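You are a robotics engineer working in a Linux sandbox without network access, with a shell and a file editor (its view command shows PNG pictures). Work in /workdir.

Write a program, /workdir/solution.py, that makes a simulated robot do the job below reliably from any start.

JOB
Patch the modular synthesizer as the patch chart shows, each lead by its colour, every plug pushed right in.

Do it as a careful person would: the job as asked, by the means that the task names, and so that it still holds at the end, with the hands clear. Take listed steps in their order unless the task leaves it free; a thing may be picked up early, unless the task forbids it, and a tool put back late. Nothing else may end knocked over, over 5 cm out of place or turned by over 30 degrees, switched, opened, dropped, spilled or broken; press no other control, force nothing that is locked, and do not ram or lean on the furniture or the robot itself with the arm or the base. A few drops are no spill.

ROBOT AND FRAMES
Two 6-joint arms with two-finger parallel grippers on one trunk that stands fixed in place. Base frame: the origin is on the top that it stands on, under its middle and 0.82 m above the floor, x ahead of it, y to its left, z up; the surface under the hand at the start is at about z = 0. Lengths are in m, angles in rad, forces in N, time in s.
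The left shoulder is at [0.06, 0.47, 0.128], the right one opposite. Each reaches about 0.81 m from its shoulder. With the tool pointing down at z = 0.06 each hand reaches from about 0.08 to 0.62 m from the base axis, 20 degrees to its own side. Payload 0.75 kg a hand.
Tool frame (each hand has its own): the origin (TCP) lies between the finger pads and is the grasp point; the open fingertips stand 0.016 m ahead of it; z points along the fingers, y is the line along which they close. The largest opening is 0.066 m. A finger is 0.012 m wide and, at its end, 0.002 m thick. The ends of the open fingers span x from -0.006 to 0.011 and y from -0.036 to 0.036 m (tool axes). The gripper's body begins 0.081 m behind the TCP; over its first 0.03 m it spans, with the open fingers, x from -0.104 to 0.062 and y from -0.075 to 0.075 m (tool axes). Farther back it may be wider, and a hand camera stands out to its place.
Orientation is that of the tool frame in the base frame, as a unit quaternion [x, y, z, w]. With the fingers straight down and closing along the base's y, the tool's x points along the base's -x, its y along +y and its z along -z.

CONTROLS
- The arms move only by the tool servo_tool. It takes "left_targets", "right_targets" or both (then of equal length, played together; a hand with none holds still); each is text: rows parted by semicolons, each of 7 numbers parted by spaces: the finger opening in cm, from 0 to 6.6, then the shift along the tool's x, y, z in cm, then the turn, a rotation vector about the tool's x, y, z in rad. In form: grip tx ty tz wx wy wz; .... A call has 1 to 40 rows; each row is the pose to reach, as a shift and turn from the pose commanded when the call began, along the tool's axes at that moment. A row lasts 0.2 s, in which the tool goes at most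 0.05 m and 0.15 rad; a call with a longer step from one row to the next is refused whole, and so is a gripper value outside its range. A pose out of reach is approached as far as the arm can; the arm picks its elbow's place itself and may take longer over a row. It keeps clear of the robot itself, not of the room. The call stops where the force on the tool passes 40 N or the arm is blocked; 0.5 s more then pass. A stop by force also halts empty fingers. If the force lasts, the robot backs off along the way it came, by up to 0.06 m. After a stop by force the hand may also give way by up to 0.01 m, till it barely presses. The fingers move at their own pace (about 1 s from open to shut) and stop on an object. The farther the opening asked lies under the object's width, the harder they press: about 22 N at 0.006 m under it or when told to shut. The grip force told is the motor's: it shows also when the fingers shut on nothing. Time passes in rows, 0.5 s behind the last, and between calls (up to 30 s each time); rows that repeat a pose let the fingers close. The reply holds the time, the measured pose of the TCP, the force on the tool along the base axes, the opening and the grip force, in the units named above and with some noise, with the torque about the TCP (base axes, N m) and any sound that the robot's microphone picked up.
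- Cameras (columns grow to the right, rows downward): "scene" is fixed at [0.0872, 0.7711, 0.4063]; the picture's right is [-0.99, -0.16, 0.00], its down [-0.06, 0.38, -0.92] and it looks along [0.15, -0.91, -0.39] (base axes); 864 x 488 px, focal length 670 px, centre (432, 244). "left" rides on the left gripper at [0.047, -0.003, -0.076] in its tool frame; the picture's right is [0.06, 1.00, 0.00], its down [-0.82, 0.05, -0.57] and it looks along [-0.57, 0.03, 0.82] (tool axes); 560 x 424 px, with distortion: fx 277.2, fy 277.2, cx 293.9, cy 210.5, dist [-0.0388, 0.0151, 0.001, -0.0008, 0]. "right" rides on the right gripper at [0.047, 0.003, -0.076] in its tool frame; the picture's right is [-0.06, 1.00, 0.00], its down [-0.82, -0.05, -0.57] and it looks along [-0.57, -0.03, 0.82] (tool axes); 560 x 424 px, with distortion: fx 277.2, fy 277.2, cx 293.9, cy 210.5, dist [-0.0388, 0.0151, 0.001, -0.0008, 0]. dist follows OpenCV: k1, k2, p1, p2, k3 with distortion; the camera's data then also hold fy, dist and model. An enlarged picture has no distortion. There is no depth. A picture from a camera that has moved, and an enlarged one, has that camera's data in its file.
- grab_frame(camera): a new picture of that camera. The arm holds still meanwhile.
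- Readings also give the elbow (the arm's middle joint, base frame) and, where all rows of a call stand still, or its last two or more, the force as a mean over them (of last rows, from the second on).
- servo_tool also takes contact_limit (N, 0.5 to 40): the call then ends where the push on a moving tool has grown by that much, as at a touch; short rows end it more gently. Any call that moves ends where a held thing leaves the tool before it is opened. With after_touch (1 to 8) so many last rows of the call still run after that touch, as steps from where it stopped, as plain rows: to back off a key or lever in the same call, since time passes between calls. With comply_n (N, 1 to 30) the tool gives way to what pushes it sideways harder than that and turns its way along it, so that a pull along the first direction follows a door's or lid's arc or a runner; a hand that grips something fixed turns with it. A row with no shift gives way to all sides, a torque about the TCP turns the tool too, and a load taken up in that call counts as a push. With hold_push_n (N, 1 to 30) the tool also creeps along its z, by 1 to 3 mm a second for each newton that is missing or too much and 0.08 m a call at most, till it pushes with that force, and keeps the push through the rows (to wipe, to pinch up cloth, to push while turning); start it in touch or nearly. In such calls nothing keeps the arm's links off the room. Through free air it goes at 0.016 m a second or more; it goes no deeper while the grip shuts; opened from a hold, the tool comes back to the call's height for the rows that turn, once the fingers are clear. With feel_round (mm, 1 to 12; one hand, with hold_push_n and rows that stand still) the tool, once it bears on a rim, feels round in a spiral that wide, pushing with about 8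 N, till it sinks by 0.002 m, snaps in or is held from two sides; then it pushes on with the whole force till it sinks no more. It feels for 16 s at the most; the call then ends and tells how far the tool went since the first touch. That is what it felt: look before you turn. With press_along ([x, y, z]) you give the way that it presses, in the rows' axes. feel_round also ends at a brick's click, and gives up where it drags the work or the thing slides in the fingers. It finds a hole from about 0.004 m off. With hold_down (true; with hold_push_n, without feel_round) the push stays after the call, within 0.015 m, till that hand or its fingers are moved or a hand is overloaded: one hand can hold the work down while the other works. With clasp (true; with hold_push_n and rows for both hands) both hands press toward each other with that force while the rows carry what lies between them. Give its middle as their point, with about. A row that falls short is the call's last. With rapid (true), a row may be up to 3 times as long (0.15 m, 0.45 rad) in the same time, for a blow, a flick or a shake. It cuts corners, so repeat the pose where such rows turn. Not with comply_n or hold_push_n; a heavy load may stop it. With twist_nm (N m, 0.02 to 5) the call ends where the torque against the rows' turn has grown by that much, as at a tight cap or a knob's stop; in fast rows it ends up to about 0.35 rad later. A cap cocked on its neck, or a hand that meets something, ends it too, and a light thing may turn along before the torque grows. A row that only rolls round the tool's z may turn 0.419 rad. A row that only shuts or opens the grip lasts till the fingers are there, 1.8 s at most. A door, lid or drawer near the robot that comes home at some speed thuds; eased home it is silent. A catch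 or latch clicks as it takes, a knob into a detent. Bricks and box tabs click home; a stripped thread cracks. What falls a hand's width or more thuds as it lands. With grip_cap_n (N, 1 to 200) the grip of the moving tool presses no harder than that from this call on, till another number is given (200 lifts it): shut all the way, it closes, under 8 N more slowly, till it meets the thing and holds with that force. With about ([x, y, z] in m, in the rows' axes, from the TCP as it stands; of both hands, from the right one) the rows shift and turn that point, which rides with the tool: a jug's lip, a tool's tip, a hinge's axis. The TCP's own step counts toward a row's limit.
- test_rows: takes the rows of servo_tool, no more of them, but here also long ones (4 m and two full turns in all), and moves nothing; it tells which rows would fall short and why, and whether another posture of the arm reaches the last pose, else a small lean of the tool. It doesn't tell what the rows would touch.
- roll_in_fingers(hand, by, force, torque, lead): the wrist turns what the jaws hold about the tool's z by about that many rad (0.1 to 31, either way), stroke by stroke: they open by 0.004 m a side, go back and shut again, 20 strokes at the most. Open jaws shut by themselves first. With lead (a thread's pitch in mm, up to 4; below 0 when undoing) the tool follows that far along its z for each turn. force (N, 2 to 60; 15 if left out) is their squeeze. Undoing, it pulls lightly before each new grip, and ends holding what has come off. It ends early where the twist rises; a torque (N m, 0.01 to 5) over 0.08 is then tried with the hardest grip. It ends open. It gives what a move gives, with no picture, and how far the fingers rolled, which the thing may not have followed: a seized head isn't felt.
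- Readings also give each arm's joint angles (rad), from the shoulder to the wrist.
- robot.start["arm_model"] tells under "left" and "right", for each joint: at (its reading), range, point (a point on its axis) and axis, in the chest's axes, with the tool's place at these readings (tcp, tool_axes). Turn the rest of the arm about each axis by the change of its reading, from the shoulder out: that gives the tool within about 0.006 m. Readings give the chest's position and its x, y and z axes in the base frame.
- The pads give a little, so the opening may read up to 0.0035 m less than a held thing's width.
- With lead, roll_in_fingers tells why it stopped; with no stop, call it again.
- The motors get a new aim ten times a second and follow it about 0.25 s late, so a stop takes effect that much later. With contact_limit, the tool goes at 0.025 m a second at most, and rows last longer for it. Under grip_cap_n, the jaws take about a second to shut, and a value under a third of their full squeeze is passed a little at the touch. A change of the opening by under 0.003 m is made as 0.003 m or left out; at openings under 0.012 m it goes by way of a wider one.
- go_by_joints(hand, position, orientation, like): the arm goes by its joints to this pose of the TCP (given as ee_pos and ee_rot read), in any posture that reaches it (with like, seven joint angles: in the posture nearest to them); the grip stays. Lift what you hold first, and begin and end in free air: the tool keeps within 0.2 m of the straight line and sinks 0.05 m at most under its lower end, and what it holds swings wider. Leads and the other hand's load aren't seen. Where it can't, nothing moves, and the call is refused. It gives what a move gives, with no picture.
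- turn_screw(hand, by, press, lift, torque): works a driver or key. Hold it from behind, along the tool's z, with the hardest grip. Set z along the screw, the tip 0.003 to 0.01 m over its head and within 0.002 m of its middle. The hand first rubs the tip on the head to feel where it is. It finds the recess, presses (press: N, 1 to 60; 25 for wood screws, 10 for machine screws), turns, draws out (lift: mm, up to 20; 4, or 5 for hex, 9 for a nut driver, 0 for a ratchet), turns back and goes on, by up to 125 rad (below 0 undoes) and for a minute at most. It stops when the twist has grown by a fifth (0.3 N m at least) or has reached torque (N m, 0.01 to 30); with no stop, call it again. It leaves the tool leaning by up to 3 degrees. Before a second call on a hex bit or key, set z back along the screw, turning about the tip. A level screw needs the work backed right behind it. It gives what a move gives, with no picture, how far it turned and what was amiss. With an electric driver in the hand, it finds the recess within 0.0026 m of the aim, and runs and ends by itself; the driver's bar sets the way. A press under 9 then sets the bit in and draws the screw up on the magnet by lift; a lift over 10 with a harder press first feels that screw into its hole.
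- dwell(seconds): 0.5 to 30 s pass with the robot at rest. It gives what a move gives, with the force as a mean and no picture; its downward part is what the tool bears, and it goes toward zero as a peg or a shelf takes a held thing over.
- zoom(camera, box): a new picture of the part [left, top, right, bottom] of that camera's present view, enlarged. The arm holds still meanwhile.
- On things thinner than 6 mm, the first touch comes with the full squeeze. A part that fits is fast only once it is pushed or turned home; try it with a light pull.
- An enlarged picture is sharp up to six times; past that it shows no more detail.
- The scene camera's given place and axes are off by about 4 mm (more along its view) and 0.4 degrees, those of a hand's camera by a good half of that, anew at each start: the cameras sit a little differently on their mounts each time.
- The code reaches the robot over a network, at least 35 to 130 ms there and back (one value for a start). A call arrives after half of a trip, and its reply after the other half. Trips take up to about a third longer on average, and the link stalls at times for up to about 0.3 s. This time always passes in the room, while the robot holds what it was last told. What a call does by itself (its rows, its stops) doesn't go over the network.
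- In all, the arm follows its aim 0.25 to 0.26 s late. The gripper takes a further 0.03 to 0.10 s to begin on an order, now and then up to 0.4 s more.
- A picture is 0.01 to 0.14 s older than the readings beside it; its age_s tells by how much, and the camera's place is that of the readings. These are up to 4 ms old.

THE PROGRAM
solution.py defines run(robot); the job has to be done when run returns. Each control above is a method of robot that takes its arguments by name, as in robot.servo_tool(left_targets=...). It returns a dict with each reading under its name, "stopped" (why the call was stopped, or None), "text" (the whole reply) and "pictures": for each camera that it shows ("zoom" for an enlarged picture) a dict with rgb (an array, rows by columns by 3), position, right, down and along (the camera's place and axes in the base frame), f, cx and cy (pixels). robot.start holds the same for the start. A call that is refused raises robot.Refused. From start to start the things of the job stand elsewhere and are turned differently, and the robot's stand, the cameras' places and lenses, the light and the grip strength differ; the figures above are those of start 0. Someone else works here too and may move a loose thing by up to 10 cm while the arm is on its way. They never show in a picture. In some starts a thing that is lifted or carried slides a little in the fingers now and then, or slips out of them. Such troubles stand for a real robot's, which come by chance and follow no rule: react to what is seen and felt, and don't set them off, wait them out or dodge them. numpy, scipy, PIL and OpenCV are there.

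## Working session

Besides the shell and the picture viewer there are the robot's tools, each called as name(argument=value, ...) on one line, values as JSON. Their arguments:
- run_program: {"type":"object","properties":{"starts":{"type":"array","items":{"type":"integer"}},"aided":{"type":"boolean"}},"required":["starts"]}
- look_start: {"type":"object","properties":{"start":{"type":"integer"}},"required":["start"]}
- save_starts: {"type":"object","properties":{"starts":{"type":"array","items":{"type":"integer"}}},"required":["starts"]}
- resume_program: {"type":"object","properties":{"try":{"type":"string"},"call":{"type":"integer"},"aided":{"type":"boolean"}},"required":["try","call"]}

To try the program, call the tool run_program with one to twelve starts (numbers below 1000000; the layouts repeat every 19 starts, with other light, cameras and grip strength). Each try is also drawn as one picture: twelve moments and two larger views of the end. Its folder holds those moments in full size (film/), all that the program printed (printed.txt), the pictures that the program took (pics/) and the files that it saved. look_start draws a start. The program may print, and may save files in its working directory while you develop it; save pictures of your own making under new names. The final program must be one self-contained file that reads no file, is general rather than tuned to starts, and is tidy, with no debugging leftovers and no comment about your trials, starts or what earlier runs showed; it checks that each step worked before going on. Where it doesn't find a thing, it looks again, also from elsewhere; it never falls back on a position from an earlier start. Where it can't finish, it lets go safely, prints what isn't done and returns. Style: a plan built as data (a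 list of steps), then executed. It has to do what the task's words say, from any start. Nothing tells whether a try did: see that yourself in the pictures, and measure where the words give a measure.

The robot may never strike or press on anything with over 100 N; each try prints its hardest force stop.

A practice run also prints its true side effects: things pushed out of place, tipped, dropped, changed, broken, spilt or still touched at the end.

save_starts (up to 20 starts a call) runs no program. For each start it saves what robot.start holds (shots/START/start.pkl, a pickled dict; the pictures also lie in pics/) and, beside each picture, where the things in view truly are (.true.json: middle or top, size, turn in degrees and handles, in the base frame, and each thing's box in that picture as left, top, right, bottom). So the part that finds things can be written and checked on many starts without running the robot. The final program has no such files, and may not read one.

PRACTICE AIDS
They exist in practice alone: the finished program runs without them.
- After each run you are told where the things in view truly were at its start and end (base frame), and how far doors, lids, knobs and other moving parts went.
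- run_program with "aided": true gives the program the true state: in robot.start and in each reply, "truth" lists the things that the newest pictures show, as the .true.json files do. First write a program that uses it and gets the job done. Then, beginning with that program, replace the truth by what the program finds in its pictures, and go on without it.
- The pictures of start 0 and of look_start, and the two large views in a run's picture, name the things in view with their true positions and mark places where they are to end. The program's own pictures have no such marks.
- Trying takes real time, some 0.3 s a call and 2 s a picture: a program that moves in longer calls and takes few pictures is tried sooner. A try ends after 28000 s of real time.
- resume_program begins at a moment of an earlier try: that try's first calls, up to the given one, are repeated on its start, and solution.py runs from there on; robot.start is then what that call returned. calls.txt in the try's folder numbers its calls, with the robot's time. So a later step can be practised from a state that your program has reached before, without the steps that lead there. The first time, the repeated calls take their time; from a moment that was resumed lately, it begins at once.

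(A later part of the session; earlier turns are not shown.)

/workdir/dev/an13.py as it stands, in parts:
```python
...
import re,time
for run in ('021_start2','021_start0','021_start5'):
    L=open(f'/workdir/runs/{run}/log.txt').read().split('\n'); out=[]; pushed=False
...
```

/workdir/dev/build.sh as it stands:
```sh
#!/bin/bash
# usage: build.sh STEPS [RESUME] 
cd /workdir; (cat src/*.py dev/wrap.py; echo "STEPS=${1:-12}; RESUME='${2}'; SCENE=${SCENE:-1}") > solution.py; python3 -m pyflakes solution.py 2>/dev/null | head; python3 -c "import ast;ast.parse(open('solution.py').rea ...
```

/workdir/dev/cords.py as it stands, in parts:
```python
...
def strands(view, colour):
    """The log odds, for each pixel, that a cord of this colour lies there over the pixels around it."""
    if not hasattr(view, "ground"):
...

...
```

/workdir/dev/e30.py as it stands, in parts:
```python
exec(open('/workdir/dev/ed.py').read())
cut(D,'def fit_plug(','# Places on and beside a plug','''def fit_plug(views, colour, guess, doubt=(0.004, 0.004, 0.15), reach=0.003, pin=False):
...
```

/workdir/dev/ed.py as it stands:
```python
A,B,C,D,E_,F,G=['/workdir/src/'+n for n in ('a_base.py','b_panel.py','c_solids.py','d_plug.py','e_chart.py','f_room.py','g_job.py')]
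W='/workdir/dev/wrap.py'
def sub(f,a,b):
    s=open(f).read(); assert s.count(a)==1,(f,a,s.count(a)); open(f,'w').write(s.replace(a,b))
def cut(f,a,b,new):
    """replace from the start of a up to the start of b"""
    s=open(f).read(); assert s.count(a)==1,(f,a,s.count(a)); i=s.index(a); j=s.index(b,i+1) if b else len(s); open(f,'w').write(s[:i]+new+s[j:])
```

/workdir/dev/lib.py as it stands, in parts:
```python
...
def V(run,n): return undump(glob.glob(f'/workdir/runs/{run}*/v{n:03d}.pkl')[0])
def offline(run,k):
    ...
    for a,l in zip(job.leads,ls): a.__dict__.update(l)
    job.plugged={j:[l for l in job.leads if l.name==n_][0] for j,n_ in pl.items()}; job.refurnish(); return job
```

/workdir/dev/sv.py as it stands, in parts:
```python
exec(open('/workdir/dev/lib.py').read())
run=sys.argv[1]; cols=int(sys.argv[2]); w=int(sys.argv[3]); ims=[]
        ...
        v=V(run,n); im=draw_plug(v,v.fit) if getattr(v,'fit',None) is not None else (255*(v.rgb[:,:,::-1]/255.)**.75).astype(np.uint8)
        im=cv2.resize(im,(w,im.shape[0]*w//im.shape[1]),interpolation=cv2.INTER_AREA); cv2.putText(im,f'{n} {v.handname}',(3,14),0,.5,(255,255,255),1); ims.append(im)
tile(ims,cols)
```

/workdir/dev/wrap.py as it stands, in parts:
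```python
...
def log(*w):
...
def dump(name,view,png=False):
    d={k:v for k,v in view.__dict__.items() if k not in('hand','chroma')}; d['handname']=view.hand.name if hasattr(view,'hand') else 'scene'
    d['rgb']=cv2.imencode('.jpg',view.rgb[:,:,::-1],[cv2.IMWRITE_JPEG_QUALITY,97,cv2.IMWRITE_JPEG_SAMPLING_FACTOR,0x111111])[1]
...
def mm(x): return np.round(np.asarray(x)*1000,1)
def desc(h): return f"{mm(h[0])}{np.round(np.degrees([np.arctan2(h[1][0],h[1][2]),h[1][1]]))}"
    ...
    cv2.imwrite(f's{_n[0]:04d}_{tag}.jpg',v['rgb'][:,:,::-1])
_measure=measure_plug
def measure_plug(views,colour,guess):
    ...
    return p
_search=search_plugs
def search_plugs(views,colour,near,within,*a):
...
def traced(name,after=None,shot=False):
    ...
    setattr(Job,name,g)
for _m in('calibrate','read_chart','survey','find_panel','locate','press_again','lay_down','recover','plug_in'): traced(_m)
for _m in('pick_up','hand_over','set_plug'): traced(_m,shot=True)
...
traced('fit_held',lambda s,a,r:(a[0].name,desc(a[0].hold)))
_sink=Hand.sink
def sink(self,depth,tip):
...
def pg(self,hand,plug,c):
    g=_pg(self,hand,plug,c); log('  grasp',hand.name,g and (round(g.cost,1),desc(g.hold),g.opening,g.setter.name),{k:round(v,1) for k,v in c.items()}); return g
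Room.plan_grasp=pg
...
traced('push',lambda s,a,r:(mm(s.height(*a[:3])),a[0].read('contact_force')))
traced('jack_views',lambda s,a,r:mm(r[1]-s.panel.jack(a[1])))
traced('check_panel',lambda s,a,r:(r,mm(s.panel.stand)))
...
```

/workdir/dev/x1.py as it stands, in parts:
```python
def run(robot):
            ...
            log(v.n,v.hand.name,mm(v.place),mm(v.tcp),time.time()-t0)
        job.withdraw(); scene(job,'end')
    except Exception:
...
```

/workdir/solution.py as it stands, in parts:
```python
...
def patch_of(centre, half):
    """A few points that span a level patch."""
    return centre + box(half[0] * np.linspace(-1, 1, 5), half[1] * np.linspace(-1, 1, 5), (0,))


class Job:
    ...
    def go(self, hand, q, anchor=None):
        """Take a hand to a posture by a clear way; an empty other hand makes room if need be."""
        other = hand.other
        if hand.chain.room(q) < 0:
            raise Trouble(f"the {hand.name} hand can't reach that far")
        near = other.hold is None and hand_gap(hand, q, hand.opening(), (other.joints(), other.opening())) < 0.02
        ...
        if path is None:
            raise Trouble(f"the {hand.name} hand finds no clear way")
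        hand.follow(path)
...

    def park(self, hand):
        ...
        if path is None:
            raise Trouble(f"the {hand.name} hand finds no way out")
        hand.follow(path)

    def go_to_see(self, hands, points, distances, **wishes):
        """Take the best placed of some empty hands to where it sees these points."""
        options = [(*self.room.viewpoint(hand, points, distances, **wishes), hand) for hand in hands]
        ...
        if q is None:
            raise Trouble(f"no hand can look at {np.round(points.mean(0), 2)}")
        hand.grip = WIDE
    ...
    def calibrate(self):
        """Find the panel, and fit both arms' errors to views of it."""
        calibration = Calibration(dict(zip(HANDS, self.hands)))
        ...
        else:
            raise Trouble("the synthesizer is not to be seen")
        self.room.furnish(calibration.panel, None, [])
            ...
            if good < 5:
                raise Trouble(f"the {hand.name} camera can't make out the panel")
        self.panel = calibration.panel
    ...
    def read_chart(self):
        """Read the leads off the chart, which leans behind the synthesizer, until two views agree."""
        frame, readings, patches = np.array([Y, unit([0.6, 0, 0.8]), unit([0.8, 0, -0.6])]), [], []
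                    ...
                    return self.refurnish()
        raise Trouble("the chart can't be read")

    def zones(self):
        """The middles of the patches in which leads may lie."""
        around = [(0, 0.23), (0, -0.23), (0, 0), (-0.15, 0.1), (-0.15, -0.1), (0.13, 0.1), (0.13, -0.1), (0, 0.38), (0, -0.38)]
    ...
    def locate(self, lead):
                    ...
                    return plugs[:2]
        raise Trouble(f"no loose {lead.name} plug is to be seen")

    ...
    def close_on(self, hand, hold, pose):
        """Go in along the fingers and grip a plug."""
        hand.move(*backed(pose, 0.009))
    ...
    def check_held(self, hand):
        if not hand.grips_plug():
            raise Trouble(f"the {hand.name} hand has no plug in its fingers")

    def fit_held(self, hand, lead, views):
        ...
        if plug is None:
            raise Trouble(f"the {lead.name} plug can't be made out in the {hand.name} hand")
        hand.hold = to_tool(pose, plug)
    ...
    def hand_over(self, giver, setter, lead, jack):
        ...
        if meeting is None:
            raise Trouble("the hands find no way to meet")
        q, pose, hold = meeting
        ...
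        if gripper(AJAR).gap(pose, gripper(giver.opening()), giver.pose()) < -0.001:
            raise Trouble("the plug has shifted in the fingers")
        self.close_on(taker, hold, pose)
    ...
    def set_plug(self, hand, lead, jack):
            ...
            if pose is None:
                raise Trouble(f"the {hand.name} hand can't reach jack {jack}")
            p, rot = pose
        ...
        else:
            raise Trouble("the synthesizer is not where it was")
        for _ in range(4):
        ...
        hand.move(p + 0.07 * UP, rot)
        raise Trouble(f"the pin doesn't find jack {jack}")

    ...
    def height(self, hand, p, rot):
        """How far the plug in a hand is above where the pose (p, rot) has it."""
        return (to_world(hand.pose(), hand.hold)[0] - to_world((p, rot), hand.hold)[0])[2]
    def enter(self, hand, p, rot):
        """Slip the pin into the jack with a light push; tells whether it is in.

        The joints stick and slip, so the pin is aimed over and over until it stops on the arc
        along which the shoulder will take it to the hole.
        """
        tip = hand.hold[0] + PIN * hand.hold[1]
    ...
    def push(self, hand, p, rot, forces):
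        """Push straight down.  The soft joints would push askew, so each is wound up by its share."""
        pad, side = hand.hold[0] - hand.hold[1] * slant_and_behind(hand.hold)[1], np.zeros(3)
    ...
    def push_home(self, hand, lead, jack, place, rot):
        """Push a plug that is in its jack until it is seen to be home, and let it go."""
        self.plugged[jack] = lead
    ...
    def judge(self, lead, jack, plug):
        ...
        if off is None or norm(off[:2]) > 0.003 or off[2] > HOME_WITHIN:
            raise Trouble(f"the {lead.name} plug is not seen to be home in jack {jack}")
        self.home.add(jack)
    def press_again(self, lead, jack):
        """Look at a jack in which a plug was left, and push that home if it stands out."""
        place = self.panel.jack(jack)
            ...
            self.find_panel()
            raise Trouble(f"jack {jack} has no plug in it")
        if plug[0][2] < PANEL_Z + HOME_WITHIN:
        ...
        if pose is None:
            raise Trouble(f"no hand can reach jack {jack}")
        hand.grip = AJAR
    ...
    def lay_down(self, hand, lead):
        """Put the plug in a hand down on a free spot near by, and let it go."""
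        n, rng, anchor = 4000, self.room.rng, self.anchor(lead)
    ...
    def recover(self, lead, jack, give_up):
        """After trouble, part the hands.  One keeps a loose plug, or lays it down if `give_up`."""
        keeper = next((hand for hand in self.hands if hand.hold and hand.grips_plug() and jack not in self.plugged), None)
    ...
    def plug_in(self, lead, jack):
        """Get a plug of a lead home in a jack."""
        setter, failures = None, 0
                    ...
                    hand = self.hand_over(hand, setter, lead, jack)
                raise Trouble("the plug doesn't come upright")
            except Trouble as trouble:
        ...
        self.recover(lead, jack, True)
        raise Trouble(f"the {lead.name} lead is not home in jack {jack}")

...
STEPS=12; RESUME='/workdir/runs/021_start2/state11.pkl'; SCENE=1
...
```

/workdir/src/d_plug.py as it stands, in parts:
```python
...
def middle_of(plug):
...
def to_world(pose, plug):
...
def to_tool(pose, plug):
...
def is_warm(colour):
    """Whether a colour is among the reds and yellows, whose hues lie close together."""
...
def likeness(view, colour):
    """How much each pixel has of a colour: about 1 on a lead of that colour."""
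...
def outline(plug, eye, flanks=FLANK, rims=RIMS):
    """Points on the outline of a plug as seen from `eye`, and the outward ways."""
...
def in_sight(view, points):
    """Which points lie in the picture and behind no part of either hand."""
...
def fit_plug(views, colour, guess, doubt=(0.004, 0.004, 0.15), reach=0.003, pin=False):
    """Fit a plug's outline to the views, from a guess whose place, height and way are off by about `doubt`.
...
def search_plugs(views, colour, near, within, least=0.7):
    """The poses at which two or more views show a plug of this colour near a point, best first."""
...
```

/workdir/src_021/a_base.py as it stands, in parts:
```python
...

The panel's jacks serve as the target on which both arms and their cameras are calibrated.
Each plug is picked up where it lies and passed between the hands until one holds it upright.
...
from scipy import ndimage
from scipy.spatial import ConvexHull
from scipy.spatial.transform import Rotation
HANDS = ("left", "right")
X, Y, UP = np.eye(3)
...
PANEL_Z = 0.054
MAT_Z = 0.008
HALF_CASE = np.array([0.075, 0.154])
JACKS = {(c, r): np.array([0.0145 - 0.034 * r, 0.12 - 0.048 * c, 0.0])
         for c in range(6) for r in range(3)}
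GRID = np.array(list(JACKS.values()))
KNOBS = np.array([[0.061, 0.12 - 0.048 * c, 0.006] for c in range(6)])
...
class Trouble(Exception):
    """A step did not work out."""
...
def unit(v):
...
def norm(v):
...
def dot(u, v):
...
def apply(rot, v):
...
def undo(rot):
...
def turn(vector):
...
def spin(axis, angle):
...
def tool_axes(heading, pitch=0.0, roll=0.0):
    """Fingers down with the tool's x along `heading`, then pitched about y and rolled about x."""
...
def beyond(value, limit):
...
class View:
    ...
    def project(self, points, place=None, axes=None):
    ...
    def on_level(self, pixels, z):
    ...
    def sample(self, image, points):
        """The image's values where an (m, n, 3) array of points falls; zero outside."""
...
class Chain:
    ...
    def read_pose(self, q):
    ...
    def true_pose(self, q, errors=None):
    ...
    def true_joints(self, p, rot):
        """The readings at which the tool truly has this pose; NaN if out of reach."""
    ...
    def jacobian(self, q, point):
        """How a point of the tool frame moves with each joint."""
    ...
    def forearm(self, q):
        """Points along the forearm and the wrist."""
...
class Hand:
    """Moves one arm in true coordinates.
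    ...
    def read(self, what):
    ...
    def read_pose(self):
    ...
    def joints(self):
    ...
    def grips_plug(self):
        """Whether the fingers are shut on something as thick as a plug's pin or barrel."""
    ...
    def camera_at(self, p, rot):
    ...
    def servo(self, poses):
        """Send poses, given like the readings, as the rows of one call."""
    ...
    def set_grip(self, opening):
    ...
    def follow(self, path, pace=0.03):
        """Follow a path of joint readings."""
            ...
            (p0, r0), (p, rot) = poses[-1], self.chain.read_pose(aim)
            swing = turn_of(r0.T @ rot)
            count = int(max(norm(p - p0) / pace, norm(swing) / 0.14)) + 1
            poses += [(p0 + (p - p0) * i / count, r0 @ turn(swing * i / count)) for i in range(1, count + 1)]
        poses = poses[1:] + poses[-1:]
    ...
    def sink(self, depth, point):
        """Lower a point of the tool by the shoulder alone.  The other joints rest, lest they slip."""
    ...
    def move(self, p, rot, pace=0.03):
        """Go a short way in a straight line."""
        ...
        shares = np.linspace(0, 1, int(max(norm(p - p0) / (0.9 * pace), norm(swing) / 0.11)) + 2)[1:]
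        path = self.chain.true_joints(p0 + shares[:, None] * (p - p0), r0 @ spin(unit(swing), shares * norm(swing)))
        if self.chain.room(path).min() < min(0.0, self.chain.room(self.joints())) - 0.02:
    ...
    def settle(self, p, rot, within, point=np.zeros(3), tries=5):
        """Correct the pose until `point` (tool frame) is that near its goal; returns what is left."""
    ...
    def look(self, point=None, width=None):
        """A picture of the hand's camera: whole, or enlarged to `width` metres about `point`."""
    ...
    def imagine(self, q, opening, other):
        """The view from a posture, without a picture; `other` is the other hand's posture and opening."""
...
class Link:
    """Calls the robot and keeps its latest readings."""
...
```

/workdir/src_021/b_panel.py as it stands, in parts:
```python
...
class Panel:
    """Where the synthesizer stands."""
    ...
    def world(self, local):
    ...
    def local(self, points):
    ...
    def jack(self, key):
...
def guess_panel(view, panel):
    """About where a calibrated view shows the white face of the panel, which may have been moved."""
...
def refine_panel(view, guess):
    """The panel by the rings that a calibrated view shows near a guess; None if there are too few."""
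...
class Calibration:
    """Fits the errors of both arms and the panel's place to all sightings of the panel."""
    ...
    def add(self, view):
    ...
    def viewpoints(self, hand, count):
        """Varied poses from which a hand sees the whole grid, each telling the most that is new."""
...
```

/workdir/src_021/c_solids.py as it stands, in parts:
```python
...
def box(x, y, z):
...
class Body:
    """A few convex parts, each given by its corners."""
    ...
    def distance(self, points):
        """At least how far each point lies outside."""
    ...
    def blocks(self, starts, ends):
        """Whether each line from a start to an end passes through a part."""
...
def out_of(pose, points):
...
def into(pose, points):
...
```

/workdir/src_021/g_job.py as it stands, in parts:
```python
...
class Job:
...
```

```bash
cd /workdir; cat > src/d_plug2.py <<'EOF'


# ---------------------------------------------------------------- seeing cords

# A cord is a row of points, STEP apart, from the top of one plug to that of the other.
CORD, STEP = 0.3, 0.006


def top_of(plug, further=0.0):
    return plug[0] - plug[1] * (BARREL + RELIEF + further)


def arch(plug, other):
    """A guess at the cord between two plugs."""
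    s = np.linspace(0, 1, round(CORD / STEP) + 1)[:, None]
    for reach in np.arange(0.02, 0.25, 0.01):
        cord = ((1 - s) ** 3 * top_of(plug) + 3 * (1 - s) ** 2 * s * top_of(plug, reach)
                + 3 * (1 - s) * s ** 2 * top_of(other, reach) + s ** 3 * top_of(other))
        if norm(np.diff(cord, axis=0)).sum() > CORD - 0.01:
            break
    return cord


def tint(rgb):
    return rgb @ np.exp(2j * np.pi * np.arange(3) / 3) / (rgb.max(-1) + 0.04)


def strands(view, colour):
    """The log odds, for each pixel, that a cord of this colour lies there over the pixels around it."""
    if not hasattr(view, "ground"):
        view.tint = tint(cv2.GaussianBlur(view.rgb.astype(np.float32), (0, 0), 0.7) / view.white)
        view.ground = tint(cv2.medianBlur(view.rgb, 25) / view.white)
        pixels = np.mgrid[2:view.size[0]:4, 2:view.size[1]:4].T
        free = in_sight(view, view.place + 0.3 * view.rays(pixels)).reshape(pixels.shape[:2])
        view.free = cv2.resize(free.astype(np.float32), view.rgb.shape[1::-1]) > 0.9
    share = (view.tint - view.ground) / (0.8 * colour - view.ground + 1e-6)
    tolerance = 0.33 if is_warm(colour) else 0.6
    share = np.clip(share.real, 0, 1) * np.exp(-(np.angle(share) / tolerance) ** 4) * (np.abs(colour - view.ground) > 0.2)
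    covered = 0.12 * (np.abs(view.tint - view.ground) > 0.3)
    return (view.free * np.log((0.1 + cv2.GaussianBlur(np.maximum(share, covered), (0, 0), 1.0)) / 0.4)).astype(np.float32)


def trace_cord(views, colour, plug, other=None, length=CORD):
    """Follow a cord from a plug, up to the other one if that is known.

    Returns the cord, and how well the views bear it out: above 0 if at all.
    """
    rng, images, count = np.random.default_rng(0), [strands(view, colour) for view in views], round(length / STEP)
    paths, ways, scores = top_of(plug)[None, None], -plug[1][None], np.zeros(1)
    for i in range(count):
        parents = np.repeat(np.arange(len(paths)), 16000 // len(paths))
        turned = unit(ways[parents] + rng.normal(0, 0.3, (len(parents), 3)) * rng.uniform(0.4, 1.5, (len(parents), 1)))
        points = paths[parents, -1] + STEP * turned
        gains = sum(view.sample(image, points[None])[0] for view, image in zip(views, images)) / len(views)
        totals = scores[parents] + gains - 1.5 * (1 - dot(turned, ways[parents])) - 300 * beyond(0.0, points[:, 2])
        if other is not None:
            left = STEP * (count - 1 - i)
            totals -= 100 * beyond(norm(points - top_of(other, min(left, 0.01))), beyond(left, 0.01) + 0.004)
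        order = np.argsort(-totals)
        cells = np.floor(np.c_[points / 0.005, turned / 0.6][order]) @ 200.0 ** np.arange(6)
        keep = order[np.sort(np.unique(cells, return_index=True)[1])[:1000]]
        paths, ways = np.concatenate([paths[parents[keep]], points[keep, None]], 1), turned[keep]
        scores = totals[keep] - 0.8 * np.any(norm(paths[:, :-4] - paths[:, -1:]) < 0.0045, axis=1)
    return paths[np.argmax(scores)], scores.max() / count
EOF
cat > src/f_room.py <<'EOF'


# ---------------------------------------------------------------- holds

# A hold is a plug's pose in the tool frame.  The plug lies across the middle of the pads.
PAD, FINGERTIP = np.array([0.0033, 0.0, 0.0115]), np.array([0.0037, 0.0, 0.016])
ON_PIN, ON_BARREL, ON_REAR = -0.0085, 0.013, 0.018
UPRIGHT = 0.44
AJAR, WIDE = 0.024, 0.066
Grasp = collections.namedtuple("Grasp", "cost hand plug hold pose opening")


def hold_at(slant, behind):
    """The plug slanted from the fingers' way towards the camera, gripped so far behind its shoulder."""
    axis = spin(Y, slant) @ UP
    return PAD + axis * np.asarray(behind)[..., None], axis


def slant_and_behind(hold):
    return np.arctan2(hold[1][0], hold[1][2]), (hold[0] - PAD) @ hold[1]


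def is_upright(hold):
    """Whether a plug held so can be pushed home."""
    slant, behind = slant_and_behind(hold)
    return 0.15 < slant < 0.88 and 0.0075 < behind < 0.022


def next_holds(hold):
    """The holds in which the other hand may take a plug, with their costs."""
    if slant_and_behind(hold)[1] < 0.0:
        return [(hold_at(UPRIGHT, ON_BARREL), 0.0), (hold_at(0.6, ON_BARREL), 0.8), (hold_at(UPRIGHT, ON_REAR), 0.8)]
    return [(hold_at(slant, ON_PIN), cost) for slant, cost in ((np.pi / 2, 0.3), (-np.pi / 2, 0.0), (-2.1, 0.1))]


def frame_of(axis, aside):
    y = unit(aside - dot(aside, axis)[..., None] * axis)
    return np.stack([np.cross(y, axis), y, axis], -1)


def grasp_pose(plug, hold, roll):
    """The tool's pose that holds a plug so; at rolls of 0 and pi the fingers close level."""
    rot = frame_of(plug[1], np.cross(UP, plug[1]) + 1e-6 * Y) @ spin(UP, roll) @ undo(frame_of(hold[1], Y))
    return plug[0] - apply(rot, hold[0]), rot


def aim(plug, hold, rot, slack=0.0):
    """The pose nearest to the axes `rot` that holds a plug so, to within an angle of `slack`."""
    for _ in range(2):
        error = np.cross(rot @ hold[1], plug[1])
        rot = turn(unit(error) * beyond(norm(error), slack)) @ rot
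    behind = slant_and_behind(hold)[1]
    return plug[0] - plug[1] * behind - rot @ (hold[0] - hold[1] * behind), rot


def backed(pose, way):
    return pose[0] - way * pose[1][..., 2], pose[1]


def raised(pose, heights):
    return pose[0] + np.asarray(heights)[..., None] * UP, pose[1]


def along_plug(plug, backs=(0.001, 0.006, 0.012, 0.018, 0.023, 0.03)):
    return plug[0] - np.array(backs)[:, None] * plug[1]


# ---------------------------------------------------------------- planning

def cheapest(costs, extra, tries=150):
    """The index with the least cost plus extra cost, and that sum; the extra cost is slow to reckon."""
    best, least = None, np.inf
    for i in np.argsort(np.nan_to_num(costs, nan=np.inf))[:tries]:
        if not costs[i] < least:
            break
        total = costs[i] + extra(i)
        if total < least:
            best, least = i, total
    return best, least


def unless(condition):
    return np.where(condition, 0.0, np.inf)


def strain(hand, q):
    """The cost of a posture: near to the arm's limits, twisted, or far from the present one."""
    room = hand.chain.room(q)
    return (unless(room > 0.08) + 3 * beyond(0.35, room) + 0.5 * beyond(np.abs(q[..., 3]), 1.5)
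            + 0.06 * np.abs(q - hand.joints()).sum(-1))


def hand_gap(hand, q, opening, other):
    """How far a hand stays from the other one, given as its posture and opening."""
    pose, other_pose = hand.chain.true_pose(q), hand.other.chain.true_pose(other[0])
    arm, other_arm = hand.chain.forearm(q), hand.other.chain.forearm(other[0])
    return np.min([gripper(opening).gap(pose, gripper(other[1]), other_pose),
                   gripper(opening).distance(into(pose, other_arm)).min(-1) - 0.045,
                   gripper(other[1]).distance(into(other_pose, arm)).min(-1) - 0.045,
                   norm(arm[..., None, :] - other_arm).min((-1, -2)) - 0.09], 0)


def brush(pose, opening, cords, margin):
    """How near a hand comes to cords: 0 beyond the margin, 1 at a finger's touch, 3 where it may hook one."""
    points = into(pose, cords)
    nearness = beyond(1.0, gripper(opening).distance(points) / margin) ** 2
    return np.max(nearness * np.where(points[..., 2] < -0.06, 3.0, 1.0), axis=-1, initial=0.0)


def nuisance(points, places):
    """How far points of cords reach into the room that a hand needs to set plugs at these places."""
    needed = np.interp(points[..., 2], (0.09, 0.125, 0.16), (0.028, 0.05, 0.1))
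    return np.maximum(beyond(needed, norm(points[..., None, :2] - places[:, :2]).min(-1)), beyond(points[..., 2], 0.125))


def looking(along=-UP, unlike=(), apart=0.5):
    """The cost of lines of sight that are to run about `along`, and `apart` from those in the list `unlike`."""
    return lambda sights: 2 * (1 - sights @ along) + sum(
        5 * beyond(apart, np.arccos(np.minimum(np.abs(sights @ sight), 1))) for sight in unlike)


class Room:
    """What the hands keep clear of: the mat, boxes, balls (place and radius) and cords.

    `far_end` is the other plug of the lead in hand, and `tethered` tells whether that is in a jack.
    """
    TRUNK = np.array([[0, 0, z, 0.07] for z in np.arange(0, 0.6, 0.04)])

    def __init__(self):
        self.rng = np.random.default_rng(0)
        self.boxes, self.balls = Body([box((0.1, 0.6), (-0.3, 0.2), (0, 0.07))]), self.TRUNK
        self.cords, self.far_end, self.tethered = np.zeros((0, 3)), None, False

    def furnish(self, panel, chart=None, jacks=(), cords=()):
        """Set up the synthesizer, the chart's corners, plugs in these jacks, and cords."""
        case = panel.world(box(HALF_CASE[0] * np.array([-1, 1]), HALF_CASE[1] * np.array([-1, 1]), (-PANEL_Z, 0)))
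        self.boxes = Body([case] + ([] if chart is None else [chart]))
        plugs = [np.r_[panel.jack(jack) + z * UP, 0.0055] for jack in jacks for z in np.arange(0.004, 0.04, 0.007)]
        self.balls = np.vstack([self.TRUNK, np.c_[case, np.zeros(8)], np.c_[panel.world(KNOBS), np.full(6, 0.009)], *plugs])
        self.cords = np.vstack([np.zeros((0, 3)), *cords])

    def cords_for(self, hand):
        """The cords at rest, and that of a plug in the other hand."""
        other = hand.other
        if other.hold is None:
            return self.cords
        return np.vstack([self.cords, arch(to_world(other.pose(), other.hold), self.far_end)[6:]])

    def stretch(self, plug):
        """How far a plug has drawn its cord out from a jack; it is taut at about 0.24."""
        return self.tethered * norm(top_of(plug, 0.03) - top_of(self.far_end, 0.03))

    def free_space(self, points):
        """How far points are from the boxes and balls."""
        return np.minimum(self.boxes.distance(points), (norm(points[..., None, :] - self.balls[:, :3]) - self.balls[:, 3]).min(-1))

    def gap(self, hand, q, opening, floor=MAT_Z):
        """How far a hand stays from everything hard."""
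        pose, body = hand.chain.true_pose(q), gripper(opening)
        points = out_of(pose, body.points)
        return np.min([points[..., 2].min(-1) - floor, self.boxes.distance(points).min(-1),
                       self.boxes.distance(hand.chain.forearm(q)).min(-1) - 0.045,
                       (body.distance(into(pose, self.balls[:, :3])) - self.balls[:, 3]).min(-1)], 0)

    def hidden(self, view, points, cords):
        """The share of some points that a view doesn't show."""
        rays = unit(view.place - points)
        seen = in_sight(view, points) & ~self.boxes.blocks(points + 0.004 * rays, view.place)
        balls = np.vstack([self.balls, np.c_[cords, np.full(len(cords), 0.003)]])
        offsets = balls[:, None, :3] - points
        ahead = dot(offsets, rays)
        passes = norm(offsets - ahead[..., None] * rays) < balls[:, 3:] + 0.002
        passes &= (ahead > 0.0) & (ahead < norm(view.place - points)) & (norm(offsets[..., :2]) > 0.008)
        return 1 - np.mean(seen & ~passes.any(0))

    def paths(self, hand, goal):
        """Paths of postures to `goal`: direct, straight up and down at the ends, and by ways round."""
        chain, start, rng = hand.chain, hand.joints(), self.rng

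        def shaft(q, z):
            pose = chain.true_pose(q)
            postures = chain.true_joints(*raised(pose, np.arange(0.03, 0.4, 0.03)))
            return list(postures[(np.cumprod(chain.room(postures) > 0.02) > 0) & (chain.true_pose(postures)[0][:, 2] < z)])

        options = [shaft(start, z) + shaft(goal, z)[::-1] for z in np.arange(0.0, 0.36, 0.03)]
        middle, rot = chain.true_pose((start + goal) / 2)
        for _ in range(50):
            via = chain.true_joints(middle + rng.normal([0, 0.1 * chain.shoulder[1], 0.05], 0.07), rot)
            vias = [via] if chain.room(via) > 0.02 else []
            options.append(shaft(start, rng.uniform(0.1, 0.33)) + vias + shaft(goal, rng.uniform(0.1, 0.33))[::-1])
        return [np.vstack([np.linspace(a, b, int(np.abs((b - a) * [2, 2, 2, 1, 1, 0.9]).max() / 0.12) + 2)[1:]
                           for a, b in zip([start] + vias, vias + [goal])]) for vias in options]

    def route(self, hand, goal):
        """A clear path of postures to `goal`; None if none is found."""
        chain, start, other = hand.chain, hand.joints(), (hand.other.joints(), hand.other.opening())
        opening, ends = max(hand.opening(), round(hand.grip, 3)), chain.true_pose(np.array([start, goal]))
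        paths, cords = self.paths(hand, goal), self.cords_for(hand)
        high = 0.24 if len(cords) and hand.hold is None else 0.16

        def gaps(q):
            return np.minimum(self.gap(hand, q, opening), hand_gap(hand, q, opening, other))

        def stretch(pose):
            return 0.0 if hand.hold is None else self.stretch(to_world(pose, hand.hold)).max()

        def extra(i):
            p, rot = pose = chain.true_pose(paths[i])
            needed = np.minimum(0.035 if hand.hold else 0.02, np.minimum(
                at_start + 0.2 * norm(p - ends[0][0]), at_goal + 0.2 * norm(p - ends[0][1]))) - 0.003
            if stretch(pose) > max(0.225, stretch(ends) + 0.004) or np.any(gaps(paths[i]) < needed):
                return np.inf
            steps = np.diff(np.vstack([ends[0][0], p]), axis=0)
            aside = norm(steps[:, :2]) + 0.07 * norm(np.diff(np.vstack([ends[1][:1], rot]), axis=0).reshape(-1, 9))
            return (150 * brush(pose, opening, cords, 0.03) @ (aside + 0.15 * np.abs(steps[:, 2]))
                    + 100 * aside @ beyond(high, p[:, 2]) + 100 * beyond(stretch(pose), 0.19))

        at_start, at_goal = gaps(np.array([start, goal]))
        best = cheapest(np.array([0.02 * len(path) for path in paths]), extra)[0] if at_goal >= 0 else None
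        return None if best is None else paths[best]

    def viewpoint(self, hand, points, distances, wish, other=None):
        """A posture from which a hand sees some points, and its cost; `wish` gives that of the lines of sight.

        `other` gives the postures that the other hand will take meanwhile, and its opening.
        """
        n, rng, cords = 6000, self.rng, self.cords_for(hand)
        rot = tool_axes(rng.uniform(-np.pi, np.pi, n), rng.uniform(-1.1, 1.1, n), rng.uniform(-0.7, 0.7, n))
        sights = apply(rot, unit(rng.uniform([-0.7, -0.05, 1], [-0.1, 0.05, 1], (n, 3))))
        ranges = rng.uniform(*distances, n)
        p = points.mean(0) - sights * ranges[:, None] - rot @ hand.mount[0]
        q = hand.chain.true_joints(p, rot)
        costs = strain(hand, q) + wish(sights) + 4 * (ranges - distances[0])
        busy = hand.other.hold is not None
        postures, width = other or (np.array([hand.other.joints() if busy else hand.other.parked]), hand.other.opening())

        def extra(i):
            if self.gap(hand, q[i], WIDE) < 0.03 or hand_gap(hand.other, postures, width, (q[i], WIDE)).min() < 0.03:
                return np.inf
            near = brush(raised((p[i], rot[i]), (0.0, 0.04)), WIDE, cords, 0.05).max()
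            return 8 * self.hidden(hand.imagine(q[i], WIDE, (postures[0], width)), points, cords) + 8 * near + unless(near < 0.8)

        best, cost = cheapest(costs, extra, 400)
        return (None, np.inf) if best is None else (q[best], cost)

    def plan_setting(self, hand, hold, place, toward):
        """The pose at which a hand has a plug home at `place`, with its cord going off `toward` a point."""
        p, rot = grasp_pose((place, -UP), hold, np.arange(72) * np.pi / 36)
        q, above = hand.chain.true_joints(p, rot), hand.chain.true_joints(p + 0.07 * UP, rot)
        out = hand.chain.true_joints(*backed((p, rot), 0.05))
        costs = (np.max([strain(hand, posture) for posture in (q, above, out)], 0)
                 + 0.4 * unit(rot[:, :2, 0]) @ unit((toward - place)[:2]) + 0.4)

        def extra(i):
            gap = self.gap(hand, np.array([q[i], out[i], (q[i] + above[i]) / 2]), 0.019).min()
            view = hand.imagine(hand.chain.true_joints(p[i] + 0.02 * UP, rot[i]), 0.009, (hand.other.parked, WIDE))
            hidden = self.hidden(view, along_plug((place, -UP), np.linspace(0, 0.035, 8)), self.cords)
            near = brush(raised((p[i], rot[i]), np.arange(0, 0.13, 0.02)), 0.012, self.cords, 0.015).sum()
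            return unless(gap > 0.0005) + 150 * beyond(0.006, gap) + 0.35 * near + 2 * hidden

        best, cost = cheapest(costs, extra)
        return (None, np.inf) if best is None else ((p[best], rot[best]), cost)

    def reaching_in(self, pose, opening, cords):
        """What it costs in cords touched to come down, go in along the fingers and shut them."""
        way = np.vstack([backed(pose, np.array([[0.0], [0.02]]))[0], raised(backed(pose, 0.04), np.arange(0, 0.1, 0.03))[0]])
        return 0.5 * brush((way, pose[1]), opening, cords, 0.012).sum() + 2 * brush(pose, 0.004, cords, 0.004)

    def plan_grasp(self, hand, plug, setting_costs):
        """How a hand best takes a loose plug, given what it costs each hand to set it; None if it can't.

        A plug taken by its pin is set by the other hand, and one taken by its barrel by the same.
        """
        holds = [(slant, behind) for slant in np.r_[UPRIGHT, 0.62, np.radians(np.r_[-90:-44:15, 60:91:15])]
                 for behind in (ON_BARREL, ON_REAR)] + [(np.radians(slant), ON_PIN) for slant in (-135, -120, -105, -90, -75, 90, 105)]
        slant, behind, roll, shallow, narrow = np.array([(*hold, *rest) for hold in holds for rest in itertools.product(
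            np.arange(24) * np.pi / 12, (0.0, 0.002), (0, 1))]).T
        opening = np.where(narrow, np.where(behind == ON_PIN, 0.009, 0.015), AJAR)
        shoulder, axis = hold_at(slant, behind)
        shoulder = shoulder + shallow[:, None] * UP
        p, rot = grasp_pose(plug, (shoulder, axis), roll)
        q, before = hand.chain.true_joints(p, rot), hand.chain.true_joints(*backed((p, rot), 0.05))
        floor = min(MAT_Z, (plug[0] + PIN * plug[1])[2], middle_of(plug)[2] - 0.004)
        lowest = (p + rot @ FINGERTIP)[:, 2] - np.abs(rot[:, 2, 0]) * 0.005 - np.abs(rot[:, 2, 1]) * (opening / 2 + 0.001)
        upright = np.abs(slant - 0.5) < 0.2
        later = np.where(behind == ON_PIN, setting_costs[hand.other.name] + 0.8, setting_costs[hand.name] + 1.3 * ~upright)
        costs = (np.maximum(strain(hand, q), strain(hand, before)) + later + 0.3 * (behind == ON_REAR)
                 + unless(rot[:, 2, 2] < -0.3) + 1.5 * (1 + rot[:, 2, 2]) + 2 * np.abs(rot[:, 2, 1]) + np.abs(np.cos(slant)) * ~upright
                 + unless(lowest > floor - 0.0035) + 400 * beyond(floor - 0.001, lowest) + 250 * shallow + 0.6 * narrow)
        cords = self.cords[norm(self.cords - top_of(plug, 0.005)) > 0.022]

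        def extra(i):
            gap = self.gap(hand, np.array([q[i], (q[i] + before[i]) / 2, before[i]]), opening[i], floor - 0.007).min()
            return np.inf if gap < -0.0025 else 600 * beyond(0.003, gap) + self.reaching_in((p[i], rot[i]), opening[i], cords)

        i, cost = cheapest(costs, extra, 1200)
        return None if i is None else Grasp(cost, hand, plug, (shoulder[i], axis[i]), (p[i], rot[i]), opening[i])

    def meetings(self, giver):
        """The ways in which the other hand can take the plug: hold, pose in the giver's frame, cost."""
        taker, ways, rest = giver.other, [], (np.zeros(3), np.eye(3))
        body, points = gripper(AJAR), along_plug(giver.hold)
        for hold, cost in next_holds(giver.hold):
            p, rot = grasp_pose(giver.hold, hold, np.arange(24) * np.pi / 12)
            gaps = np.min([body.gap(backed((p, rot), a), body, backed(rest, b))
                           for a, b in ((0, 0), (0.025, 0), (0, 0.025))], 0)
            for i in np.flatnonzero(gaps > 0.0015):
                before = backed((p[i], rot[i]), 0.03)
                views = [copy.copy(hand.lens) for hand in (giver, taker)]
                for view, hand, pose in zip(views, (giver, taker), (rest, before)):
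                    view.place, view.axes = hand.camera_at(*pose)
                    view.hands = [(rest, giver.opening()), (before, AJAR)]
                seen = min(np.mean(in_sight(view, outline(giver.hold, view.place)[0])) for view in views)
                alike = abs(np.prod([unit(points.mean(0) - view.place) for view in views], 0).sum())
                ways.append((hold, (p[i], rot[i]), cost + 250 * beyond(0.006, gaps[i]) + 4 * beyond(0.6, seen)
                             + 5 * beyond(alike, 0.75)))
        return ways

    def plan_meeting(self, giver, target):
        """Where the hands meet on the way to `target`: the giver's posture, and the taker's pose and hold."""
        taker, ways, n, rng = giver.other, self.meetings(giver), 400000, self.rng
        if not ways:
            return None
        way, far = rng.integers(len(ways), size=n), top_of(self.far_end, 0.03)
        rot = Rotation.from_quat(rng.normal(size=(n, 4))).as_matrix()
        taker_rot = rot @ np.array([pose[1] for _, pose, _ in ways])[way]
        keep = np.maximum(rot[:, 2, 2], taker_rot[:, 2, 2]) < 0.05
        way, rot, taker_rot = way[keep], rot[keep], taker_rot[keep]
        p = rng.uniform([0.15, far[1] - 0.2, 0.12], [0.44, far[1] + 0.2, 0.3], (len(way), 3))
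        taker_p = p + apply(rot, np.array([pose[0] for _, pose, _ in ways])[way])
        q, taking = giver.chain.true_joints(p, rot), taker.chain.true_joints(taker_p, taker_rot)
        plug = to_world((p, rot), giver.hold)
        costs = (np.array([cost for _, _, cost in ways])[way] + strain(giver, q) + strain(taker, taking)
                 + 0.06 * np.abs(q - giver.joints()).sum(1) + 0.7 * (2 + rot[:, 2, 2] + taker_rot[:, 2, 2])
                 + 0.4 * (1 + dot(unit(far - top_of(plug, 0.03)), plug[1])) + 2 * norm(p - target) + 3 * norm(p - giver.pose()[0])
                 + 20 * beyond(norm(top_of(plug, 0.03) - far), 0.17) + unless(self.stretch(plug) < 0.2))
        if is_upright(ways[0][0]):
            costs += 0.6 * (1 - dot(taker_rot[:, :, 0], unit(UP - plug[1] * plug[1][:, 2:])))
        for axes, place in ((rot, p), (taker_rot, taker_p)):
            for part in (PAD, [0, 0.07, -0.085], [0, -0.07, -0.085], [-0.11, 0, -0.11]) if len(self.cords) else ():
                costs += 40 * beyond(0.04, cKDTree(self.cords).query(place + axes @ part, distance_upper_bound=0.04)[0])

        def extra(i):
            giving, coming = (backed(pose, np.array([[0.0], [0.06]])) for pose in ((p[i], rot[i]), (taker_p[i], taker_rot[i])))
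            after, before = giver.chain.true_joints(*giving), taker.chain.true_joints(*coming)
            if min(giver.chain.room(after).min(), taker.chain.room(before).min()) < 0.05:
                return np.inf
            if min(self.gap(giver, after, AJAR).min(), self.gap(taker, before, AJAR).min()) < 0.03:
                return np.inf
            own = arch((plug[0][i], plug[1][i]), self.far_end)[6:]
            return unless(hand_gap(giver, q[i], AJAR, (taking[i], AJAR)) > 0.0) + sum(
                5 * brush(poses, AJAR, self.cords, 0.045).max() + 0.4 * brush(poses, AJAR, own, 0.015).max() for poses in (giving, coming))

        i, _ = cheapest(costs, extra, 400)
        return None if i is None else (q[i], (taker_p[i], taker_rot[i]), ways[way[i]][0])

    def plan_laying(self, hand):
        """A posture near by at which the plug in a hand is just over a free spot; None if there is none."""
        n, rng = 6000, self.rng
        rot = tool_axes(rng.uniform(-np.pi, np.pi, n), rng.uniform(-0.9, 0.9, n))
        p = self.far_end[0] * [1, 1, 0] + rng.uniform([-0.2, -0.25, 0.02], [0.2, 0.25, 0.09], (n, 3))
        plug, q = to_world((p, rot), hand.hold), hand.chain.true_joints(p, rot)
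        costs = (strain(hand, q) + unless(np.minimum(plug[0] + PIN * plug[1], top_of(plug))[:, 2] > MAT_Z + 0.005)
                 + 20 * middle_of(plug)[:, 2] + 3 * norm(p - hand.pose()[0]) + unless(self.stretch(plug) < 0.21)
                 + 60 * beyond(0.05, self.free_space(p)) + 30 * beyond(0.06, norm(p - self.far_end[0])))

        def extra(i):
            clear = self.gap(hand, q[i], AJAR, -0.02) > 0.015 and self.gap(hand, q[i], AJAR) > 0.002
            return self.reaching_in((p[i], rot[i]), AJAR, self.cords) if clear else np.inf

        i, _ = cheapest(costs, extra, 600)
        return None if i is None else q[i]

    def plan_pull(self, hand, cord, pulls):
        """How a hand best takes a cord and carries it: its cost, the tool's axes and the TCP's path.

        Each of `pulls` is the index of a point of the cord, the path for that point, and a cost.
        """
        grip, others = PAD - 0.004 * UP, self.cords[norm(self.cords[:, None] - cord).min(1) > 1e-6]
        pull, slant, roll = np.array(list(itertools.product(
            range(len(pulls)), np.radians([-130, -110, -90, -70, -50, 50, 70, 90, 110, 130]), np.arange(24) * np.pi / 12))).T
        index, paths, costs = (np.array(column)[pull.astype(int)] for column in zip(*pulls))
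        _, rot = grasp_pose((cord[index], unit(cord[index + 1] - cord[index - 1])), (grip, spin(Y, slant) @ UP), roll)
        paths = paths - (rot @ grip)[:, None]
        costs = costs + 2 * (1 + rot[:, 2, 2]) + 0.7 * np.abs(np.cos(slant)) + np.max([
            strain(hand, hand.chain.true_joints(p, rot))
            for p in (backed((paths[:, 0], rot), 0.05)[0], paths[:, 0], paths[:, len(paths[0]) // 2], paths[:, -1])], 0)

        def extra(i):
            postures = hand.chain.true_joints(paths[i], rot[i])
            if hand.chain.room(postures).min() < 0.05 or self.gap(hand, postures, AJAR).min() < 0.002:
                return np.inf
            rest = np.vstack([others, cord[np.abs(np.arange(len(cord)) - index[i]) > 4]])
            return self.reaching_in((paths[i, 0], rot[i]), AJAR, rest) + 0.2 * brush((paths[i], rot[i]), 0.004, others, 0.012).sum()

        i, cost = cheapest(costs, extra, 300)
        return (np.inf, None, None) if i is None else (cost, rot[i], paths[i])


def swing(point, target, tops, reaches):
    """A path for a point of a cord: on an arc round the tops of its plugs, and within reach of them."""
    s, middle = np.linspace(0, 1, 13)[:, None], np.mean(tops, 0)
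    a, b = point - middle, target - middle
    ways = unit((1 - s) * unit(a) + s * unit(b) + np.sin(np.pi * s) * (0.1 + 0.4 * norm(unit(a) - unit(b))) * UP)
    path = middle + ways * ((1 - s) * norm(a) + s * norm(b))
    for top, reach in list(zip(tops, reaches)) * 3:
        path -= unit(path - top) * beyond(norm(path - top), max(reach, norm(point - top)))[:, None]
    return path
EOF
sed -i 's/from scipy.spatial import ConvexHull/from scipy.spatial import ConvexHull, cKDTree/' src/a_base.py
sed -i 's/swing = turn_of(r0.T @ rot)/twist = turn_of(r0.T @ rot)/; s/norm(swing)/norm(twist)/g; s/turn(swing \*/turn(twist */; s/unit(swing)/unit(twist)/' src/a_base.py; grep -n "swing\|twist" src/a_base.py
```

```text
333:            twist = turn_of(r0.T @ rot)
334:            count = int(max(norm(p - p0) / pace, norm(twist) / 0.14)) + 1
335:            poses += [(p0 + (p - p0) * i / count, r0 @ turn(twist * i / count)) for i in range(1, count + 1)]
366:        twist = turn_of(r0.T @ rot)
367:        shares = np.linspace(0, 1, int(max(norm(p - p0) / (0.9 * pace), norm(twist) / 0.11)) + 2)[1:]
368:        path = self.chain.true_joints(p0 + shares[:, None] * (p - p0), r0 @ spin(unit(twist), shares * norm(twist)))
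```

```bash
cd /workdir; cat > src/g_job.py <<'EOF'


# ---------------------------------------------------------------- moving about and looking

HOME_WITHIN = 0.0013


class Lead:
    """A patch lead: its colour and jacks, where a loose plug of it is about, and its plugs and cord as last seen."""

    def __init__(self, colour, *jacks):
        self.colour, self.name, self.jacks = colour, name_of(colour), list(jacks)
        self.place, self.loose, self.cord = None, [], None


def patch_of(centre, half):
    """A few points that span a level patch."""
    return centre + box(half[0] * np.linspace(-1, 1, 5), half[1] * np.linspace(-1, 1, 5), (0,))


def agree(views):
    """Shift the cameras of some close views so that all show the jacks where the first does; returns its shift."""
    known = [view for view in views if view.shift is not None]
    for view in known[1:]:
        view.place, view.shift = view.place + known[0].shift - view.shift, known[0].shift
    return known[0].shift if known else np.zeros(3)


class Workplace:
    """The two hands, and what they have seen.  `plugged` jacks hold a plug, and `home` ones one that is right in."""

    def __init__(self, robot):
        self.link, self.room = Link(robot), Room()
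        self.hands = left, right = [Hand(self.link, name) for name in HANDS]
        left.other, right.other = right, left
        for hand in self.hands:
            hand.parked = hand.chain.true_joints(np.array([0.3, 0.9 * hand.chain.shoulder[1], 0.25]), tool_axes(np.pi))
        self.panel, self.chart, self.leads = None, None, []
        self.plugged, self.home = set(), set()

    def go(self, hand, q):
        """Take a hand to a posture by a clear way; an empty other hand makes room if need be."""
        other = hand.other
        if hand.chain.room(q) < 0:
            raise Trouble(f"the {hand.name} hand can't reach that far")
        near = other.hold is None and hand_gap(hand, q, hand.opening(), (other.joints(), other.opening())) < 0.02
        path = None if near else self.room.route(hand, q)
        if path is None and other.hold is None and np.abs(other.joints() - other.parked).max() > 0.1:
            self.park(other)
            path = self.room.route(hand, q)
        if path is None:
            raise Trouble(f"the {hand.name} hand finds no clear way")
        hand.follow(path)
        hand.rest()

    def park(self, hand):
        path = self.room.route(hand, hand.parked)
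        if path is None:
            raise Trouble(f"the {hand.name} hand finds no way out")
        hand.follow(path)

    def go_to_see(self, hands, points, distances, wish, other=None):
        """Take the best placed of some empty hands to where it sees these points."""
        options = [(*self.room.viewpoint(hand, points, distances, wish, other), hand) for hand in hands if hand.hold is None]
        q, _, hand = min(options, key=lambda option: option[1])
        if q is None:
            raise Trouble(f"no hand can look at {np.round(points.mean(0), 2)}")
        hand.grip = WIDE
        self.go(hand, q)
        return hand

    def views_of(self, points, distances, most, look=Hand.look, along=-UP, apart=0.55):
        """The growing list of up to so many pictures of some points, each from a new side, from the second on."""
        views = []
        while len(views) < most:
            sights = [unit(points.mean(0) - view.place) for view in views]
            views.append(look(self.go_to_see(self.hands, points, distances, looking(along, sights, apart))))
            if len(views) > 1:
                yield views

    def jack_view(self, hand, jacks):
        """An enlarged view of some jacks; its `shift` tells how far off it shows the empty ones there."""
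        places = np.array([self.panel.jack(jack) for jack in jacks])
        view = hand.look(places.mean(0) + 0.017 * UP, 0.1 + norm(np.ptp(places, axis=0)) / 2)
        rings = {jack: pixel for jack, pixel in self.panel.rings(view, 0.0025).items() if jack not in self.plugged}
        rings = {jack: rings[jack] for jack in jacks if jack in rings} or rings
        shifts = [view.on_level([pixel], PANEL_Z)[0] - self.panel.jack(jack) for jack, pixel in rings.items()]
        view.shift = np.median(shifts, 0) if shifts else None
        return view

    def refurnish(self, but=None):
        cords = [lead.cord for lead in self.leads if lead.cord is not None]
        self.room.furnish(self.panel, self.chart, self.plugged - {but}, cords)

    def seated(self, lead):
        """The plugs of a lead that are in their jacks."""
        return [(self.panel.jack(jack), -UP) for jack in lead.jacks if jack in self.plugged]

    def calibrate(self):
        """Find the panel, and fit both arms' errors to views of it."""
        calibration = Calibration(dict(zip(HANDS, self.hands)))
        for hand in self.hands:
            hand.grip = WIDE
        for x, y in ((0.28, -0.06), (0.3, -0.18), (0.3, 0.06), (0.22, -0.1), (0.37, -0.1), (0.22, 0.06), (0.37, 0.06)):
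            hand = self.go_to_see(self.hands, patch_of([x, y, PANEL_Z], (0.07, 0.21)), (0.28, 0.42), looking())
            if calibration.add(hand.look()):
                break
        else:
            raise Trouble("the synthesizer is not to be seen")
        self.room.furnish(calibration.panel)
        for hand in self.hands[::-1]:
            self.park(hand.other)
            good = 0
            for q in calibration.viewpoints(hand, 8):
                self.go(hand, q)
                good += calibration.add(hand.look())
            if good < 5:
                raise Trouble(f"the {hand.name} camera can't make out the panel")
        self.panel = calibration.panel
        self.refurnish()

    def read_chart(self):
        """Read the leads off the chart, which leans behind the synthesizer, until two views agree."""
        frame, readings, patches = np.array([Y, unit([0.6, 0, 0.8]), unit([0.8, 0, -0.6])]), [], []
        middle, sights = self.panel.centre + [0.29, 0.0, 0.07], []
        for shift in (0.0, 0.0, 0.1, -0.1, 0.0, 0.05, -0.05, 0.17, -0.17):
            points = middle + box(np.linspace(-0.13, 0.13, 7) + shift * (not readings), (-0.05, 0, 0.05), (0,)) @ frame
            view = self.go_to_see(self.hands, points, (0.38, 0.46), looking(frame[2], sights, 0.35)).look()
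            discs = chart_discs(view)
            patch = read_patch(view, discs) if discs else None
            if patch:
                ray = view.rays([np.mean(list(discs.values()), 0)])[0]
                middle = view.place + ray * ((middle - view.place) @ frame[2]) / (ray @ frame[2])
                sights.append(ray)
                readings.append((view, discs))
                patches.append([jacks for _, *jacks in patch])
                if patches.count(patches[-1]) >= 2:
                    self.chart, self.leads = chart_corners(readings), [Lead(*lead) for lead in patch]
                    return self.refurnish()
        raise Trouble("the chart can't be read")

    def zones(self):
        """The middles of the patches in which leads may lie."""
        around = [(0, 0.23), (0, -0.23), (0, 0), (-0.15, 0.1), (-0.15, -0.1), (0.13, 0.1), (0.13, -0.1), (0, 0.38), (0, -0.38)]
        return self.panel.world(np.c_[around, np.full(len(around), 0.02 - PANEL_Z)])

    def spot_plugs(self, lead, views, near, within):
        """Note the loose plugs of a lead that some views show: those neither in a jack nor marks on the chart."""
        seats = np.reshape([self.panel.jack(jack) + z * UP for jack in self.plugged for z in (0.012, 0.024, 0.036)], (-1, 3))
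        plugs = [plug for plug in search_plugs(views, lead.colour, near, within) if middle_of(plug)[2] > 0.003
                 and Body([self.chart]).distance(middle_of(plug)) > 0.002 and np.all(norm(seats - middle_of(plug)) > 0.0095)]
        if plugs:
            lead.loose, lead.place = plugs[:2 - len(self.seated(lead))], middle_of(plugs[0])
        return plugs

    def find_leads(self):
        """See where the leads lie, on either side of the synthesizer."""
        for middle in self.zones()[:2]:
            views = next(self.views_of(patch_of(middle, (0.14, 0.04)), (0.27, 0.36), 2))
            for lead in self.leads:
                self.spot_plugs(lead, views, middle, 0.25)

    def locate(self, lead):
        """Look for a loose plug of a lead: first where it is thought to be, then all round."""
        places, zones = [] if lead.place is None else [lead.place], self.zones()
        for place in places + list(zones[np.argsort(norm(zones - places[0]))] if places else zones):
            for views in self.views_of(patch_of(place, (0.06, 0.06)), (0.24, 0.36), 4 if places and place is places[0] else 2):
                if self.spot_plugs(lead, views, place, 0.25):
                    return
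        raise Trouble(f"no loose {lead.name} plug is to be seen")

    def place_panel(self, views):
        """Find the synthesizer in views from above, whether or not it has been moved; tells whether that worked."""
        panels = [refine_panel(view, self.panel if len(self.panel.rings(view)) >= 3 else guess_panel(view, self.panel))
                  for view in views]
        stands = np.reshape([panel.stand for panel in panels if panel], (-1, 3))
        alike = max(([other for other in stands if norm((other - stand) * [1, 1, 0.1]) < 0.003] for stand in stands), key=len, default=[])
        if len(alike) < 2:
            return sum(len(self.panel.rings(view)) for view in views) >= 4
        panel = Panel(*np.mean(alike, 0))
        if norm(panel.world(GRID) - self.panel.world(GRID)).max() > 0.0017:
            self.panel = panel
        return True

    def trace(self, lead, views):
        """Note how a lead with a plug in a jack runs; tells whether the views bear that out."""
        plugs = self.seated(lead)
        if len(plugs) == 1:
            lead.loose = []
            self.spot_plugs(lead, views, plugs[0][0], CORD + 0.05)
        lead.cord, score = trace_cord(views, lead.colour, *(plugs + lead.loose)[:2])
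        if len(plugs) == 1 and not lead.loose:
            lead.place = lead.cord[-1]
        return score > 0.05

    def survey(self):
        """Look from above: where the synthesizer stands, whether its plugs are still there, and how the cords run."""
        carried = any(hand.hold for hand in self.hands)
        leads = [lead for lead in self.leads if self.seated(lead) and not (carried and lead.cord is None)]
        points = np.vstack([patch_of(self.panel.centre + z * UP, (0.1, 0.17)) for z in (0.0, 0.12)])
        placed = False
        for views in self.views_of(points, (0.29, 0.38), 5):
            placed = placed or (len(views) > 2 and self.place_panel(views))
            leads = [lead for lead in leads if not (placed and self.trace(lead, views))]
            if placed and not leads:
                break
        if not placed:
            raise Trouble("the synthesizer is not to be seen")
        for lead in self.leads:
            lead.cord = lead.cord if self.seated(lead) else None
            for jack in self.home.intersection(lead.jacks):
                barrel = along_plug((self.panel.jack(jack), -UP))[None]
                if max(view.sample(likeness(view, lead.colour), barrel).mean() for view in views) < 0.3:
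                    self.home.discard(jack)
        self.refurnish()

    def close_views(self, jacks, most):
        """The growing list of close views of the plugs in some jacks, from their sides."""
        points = np.vstack([along_plug((self.panel.jack(jack), -UP)) for jack in jacks])
        along = unit(0.5 * X - np.sign(points[:, 1].mean()) * 0.5 * Y - UP)
        for views in self.views_of(points, (0.24, 0.36), most, lambda hand: self.jack_view(hand, jacks), along, 0.8):
            yield views, agree(views)

    def examine(self, lead, jack):
        """The plug in a jack as it stands; None if there is none."""
        place = self.panel.jack(jack)
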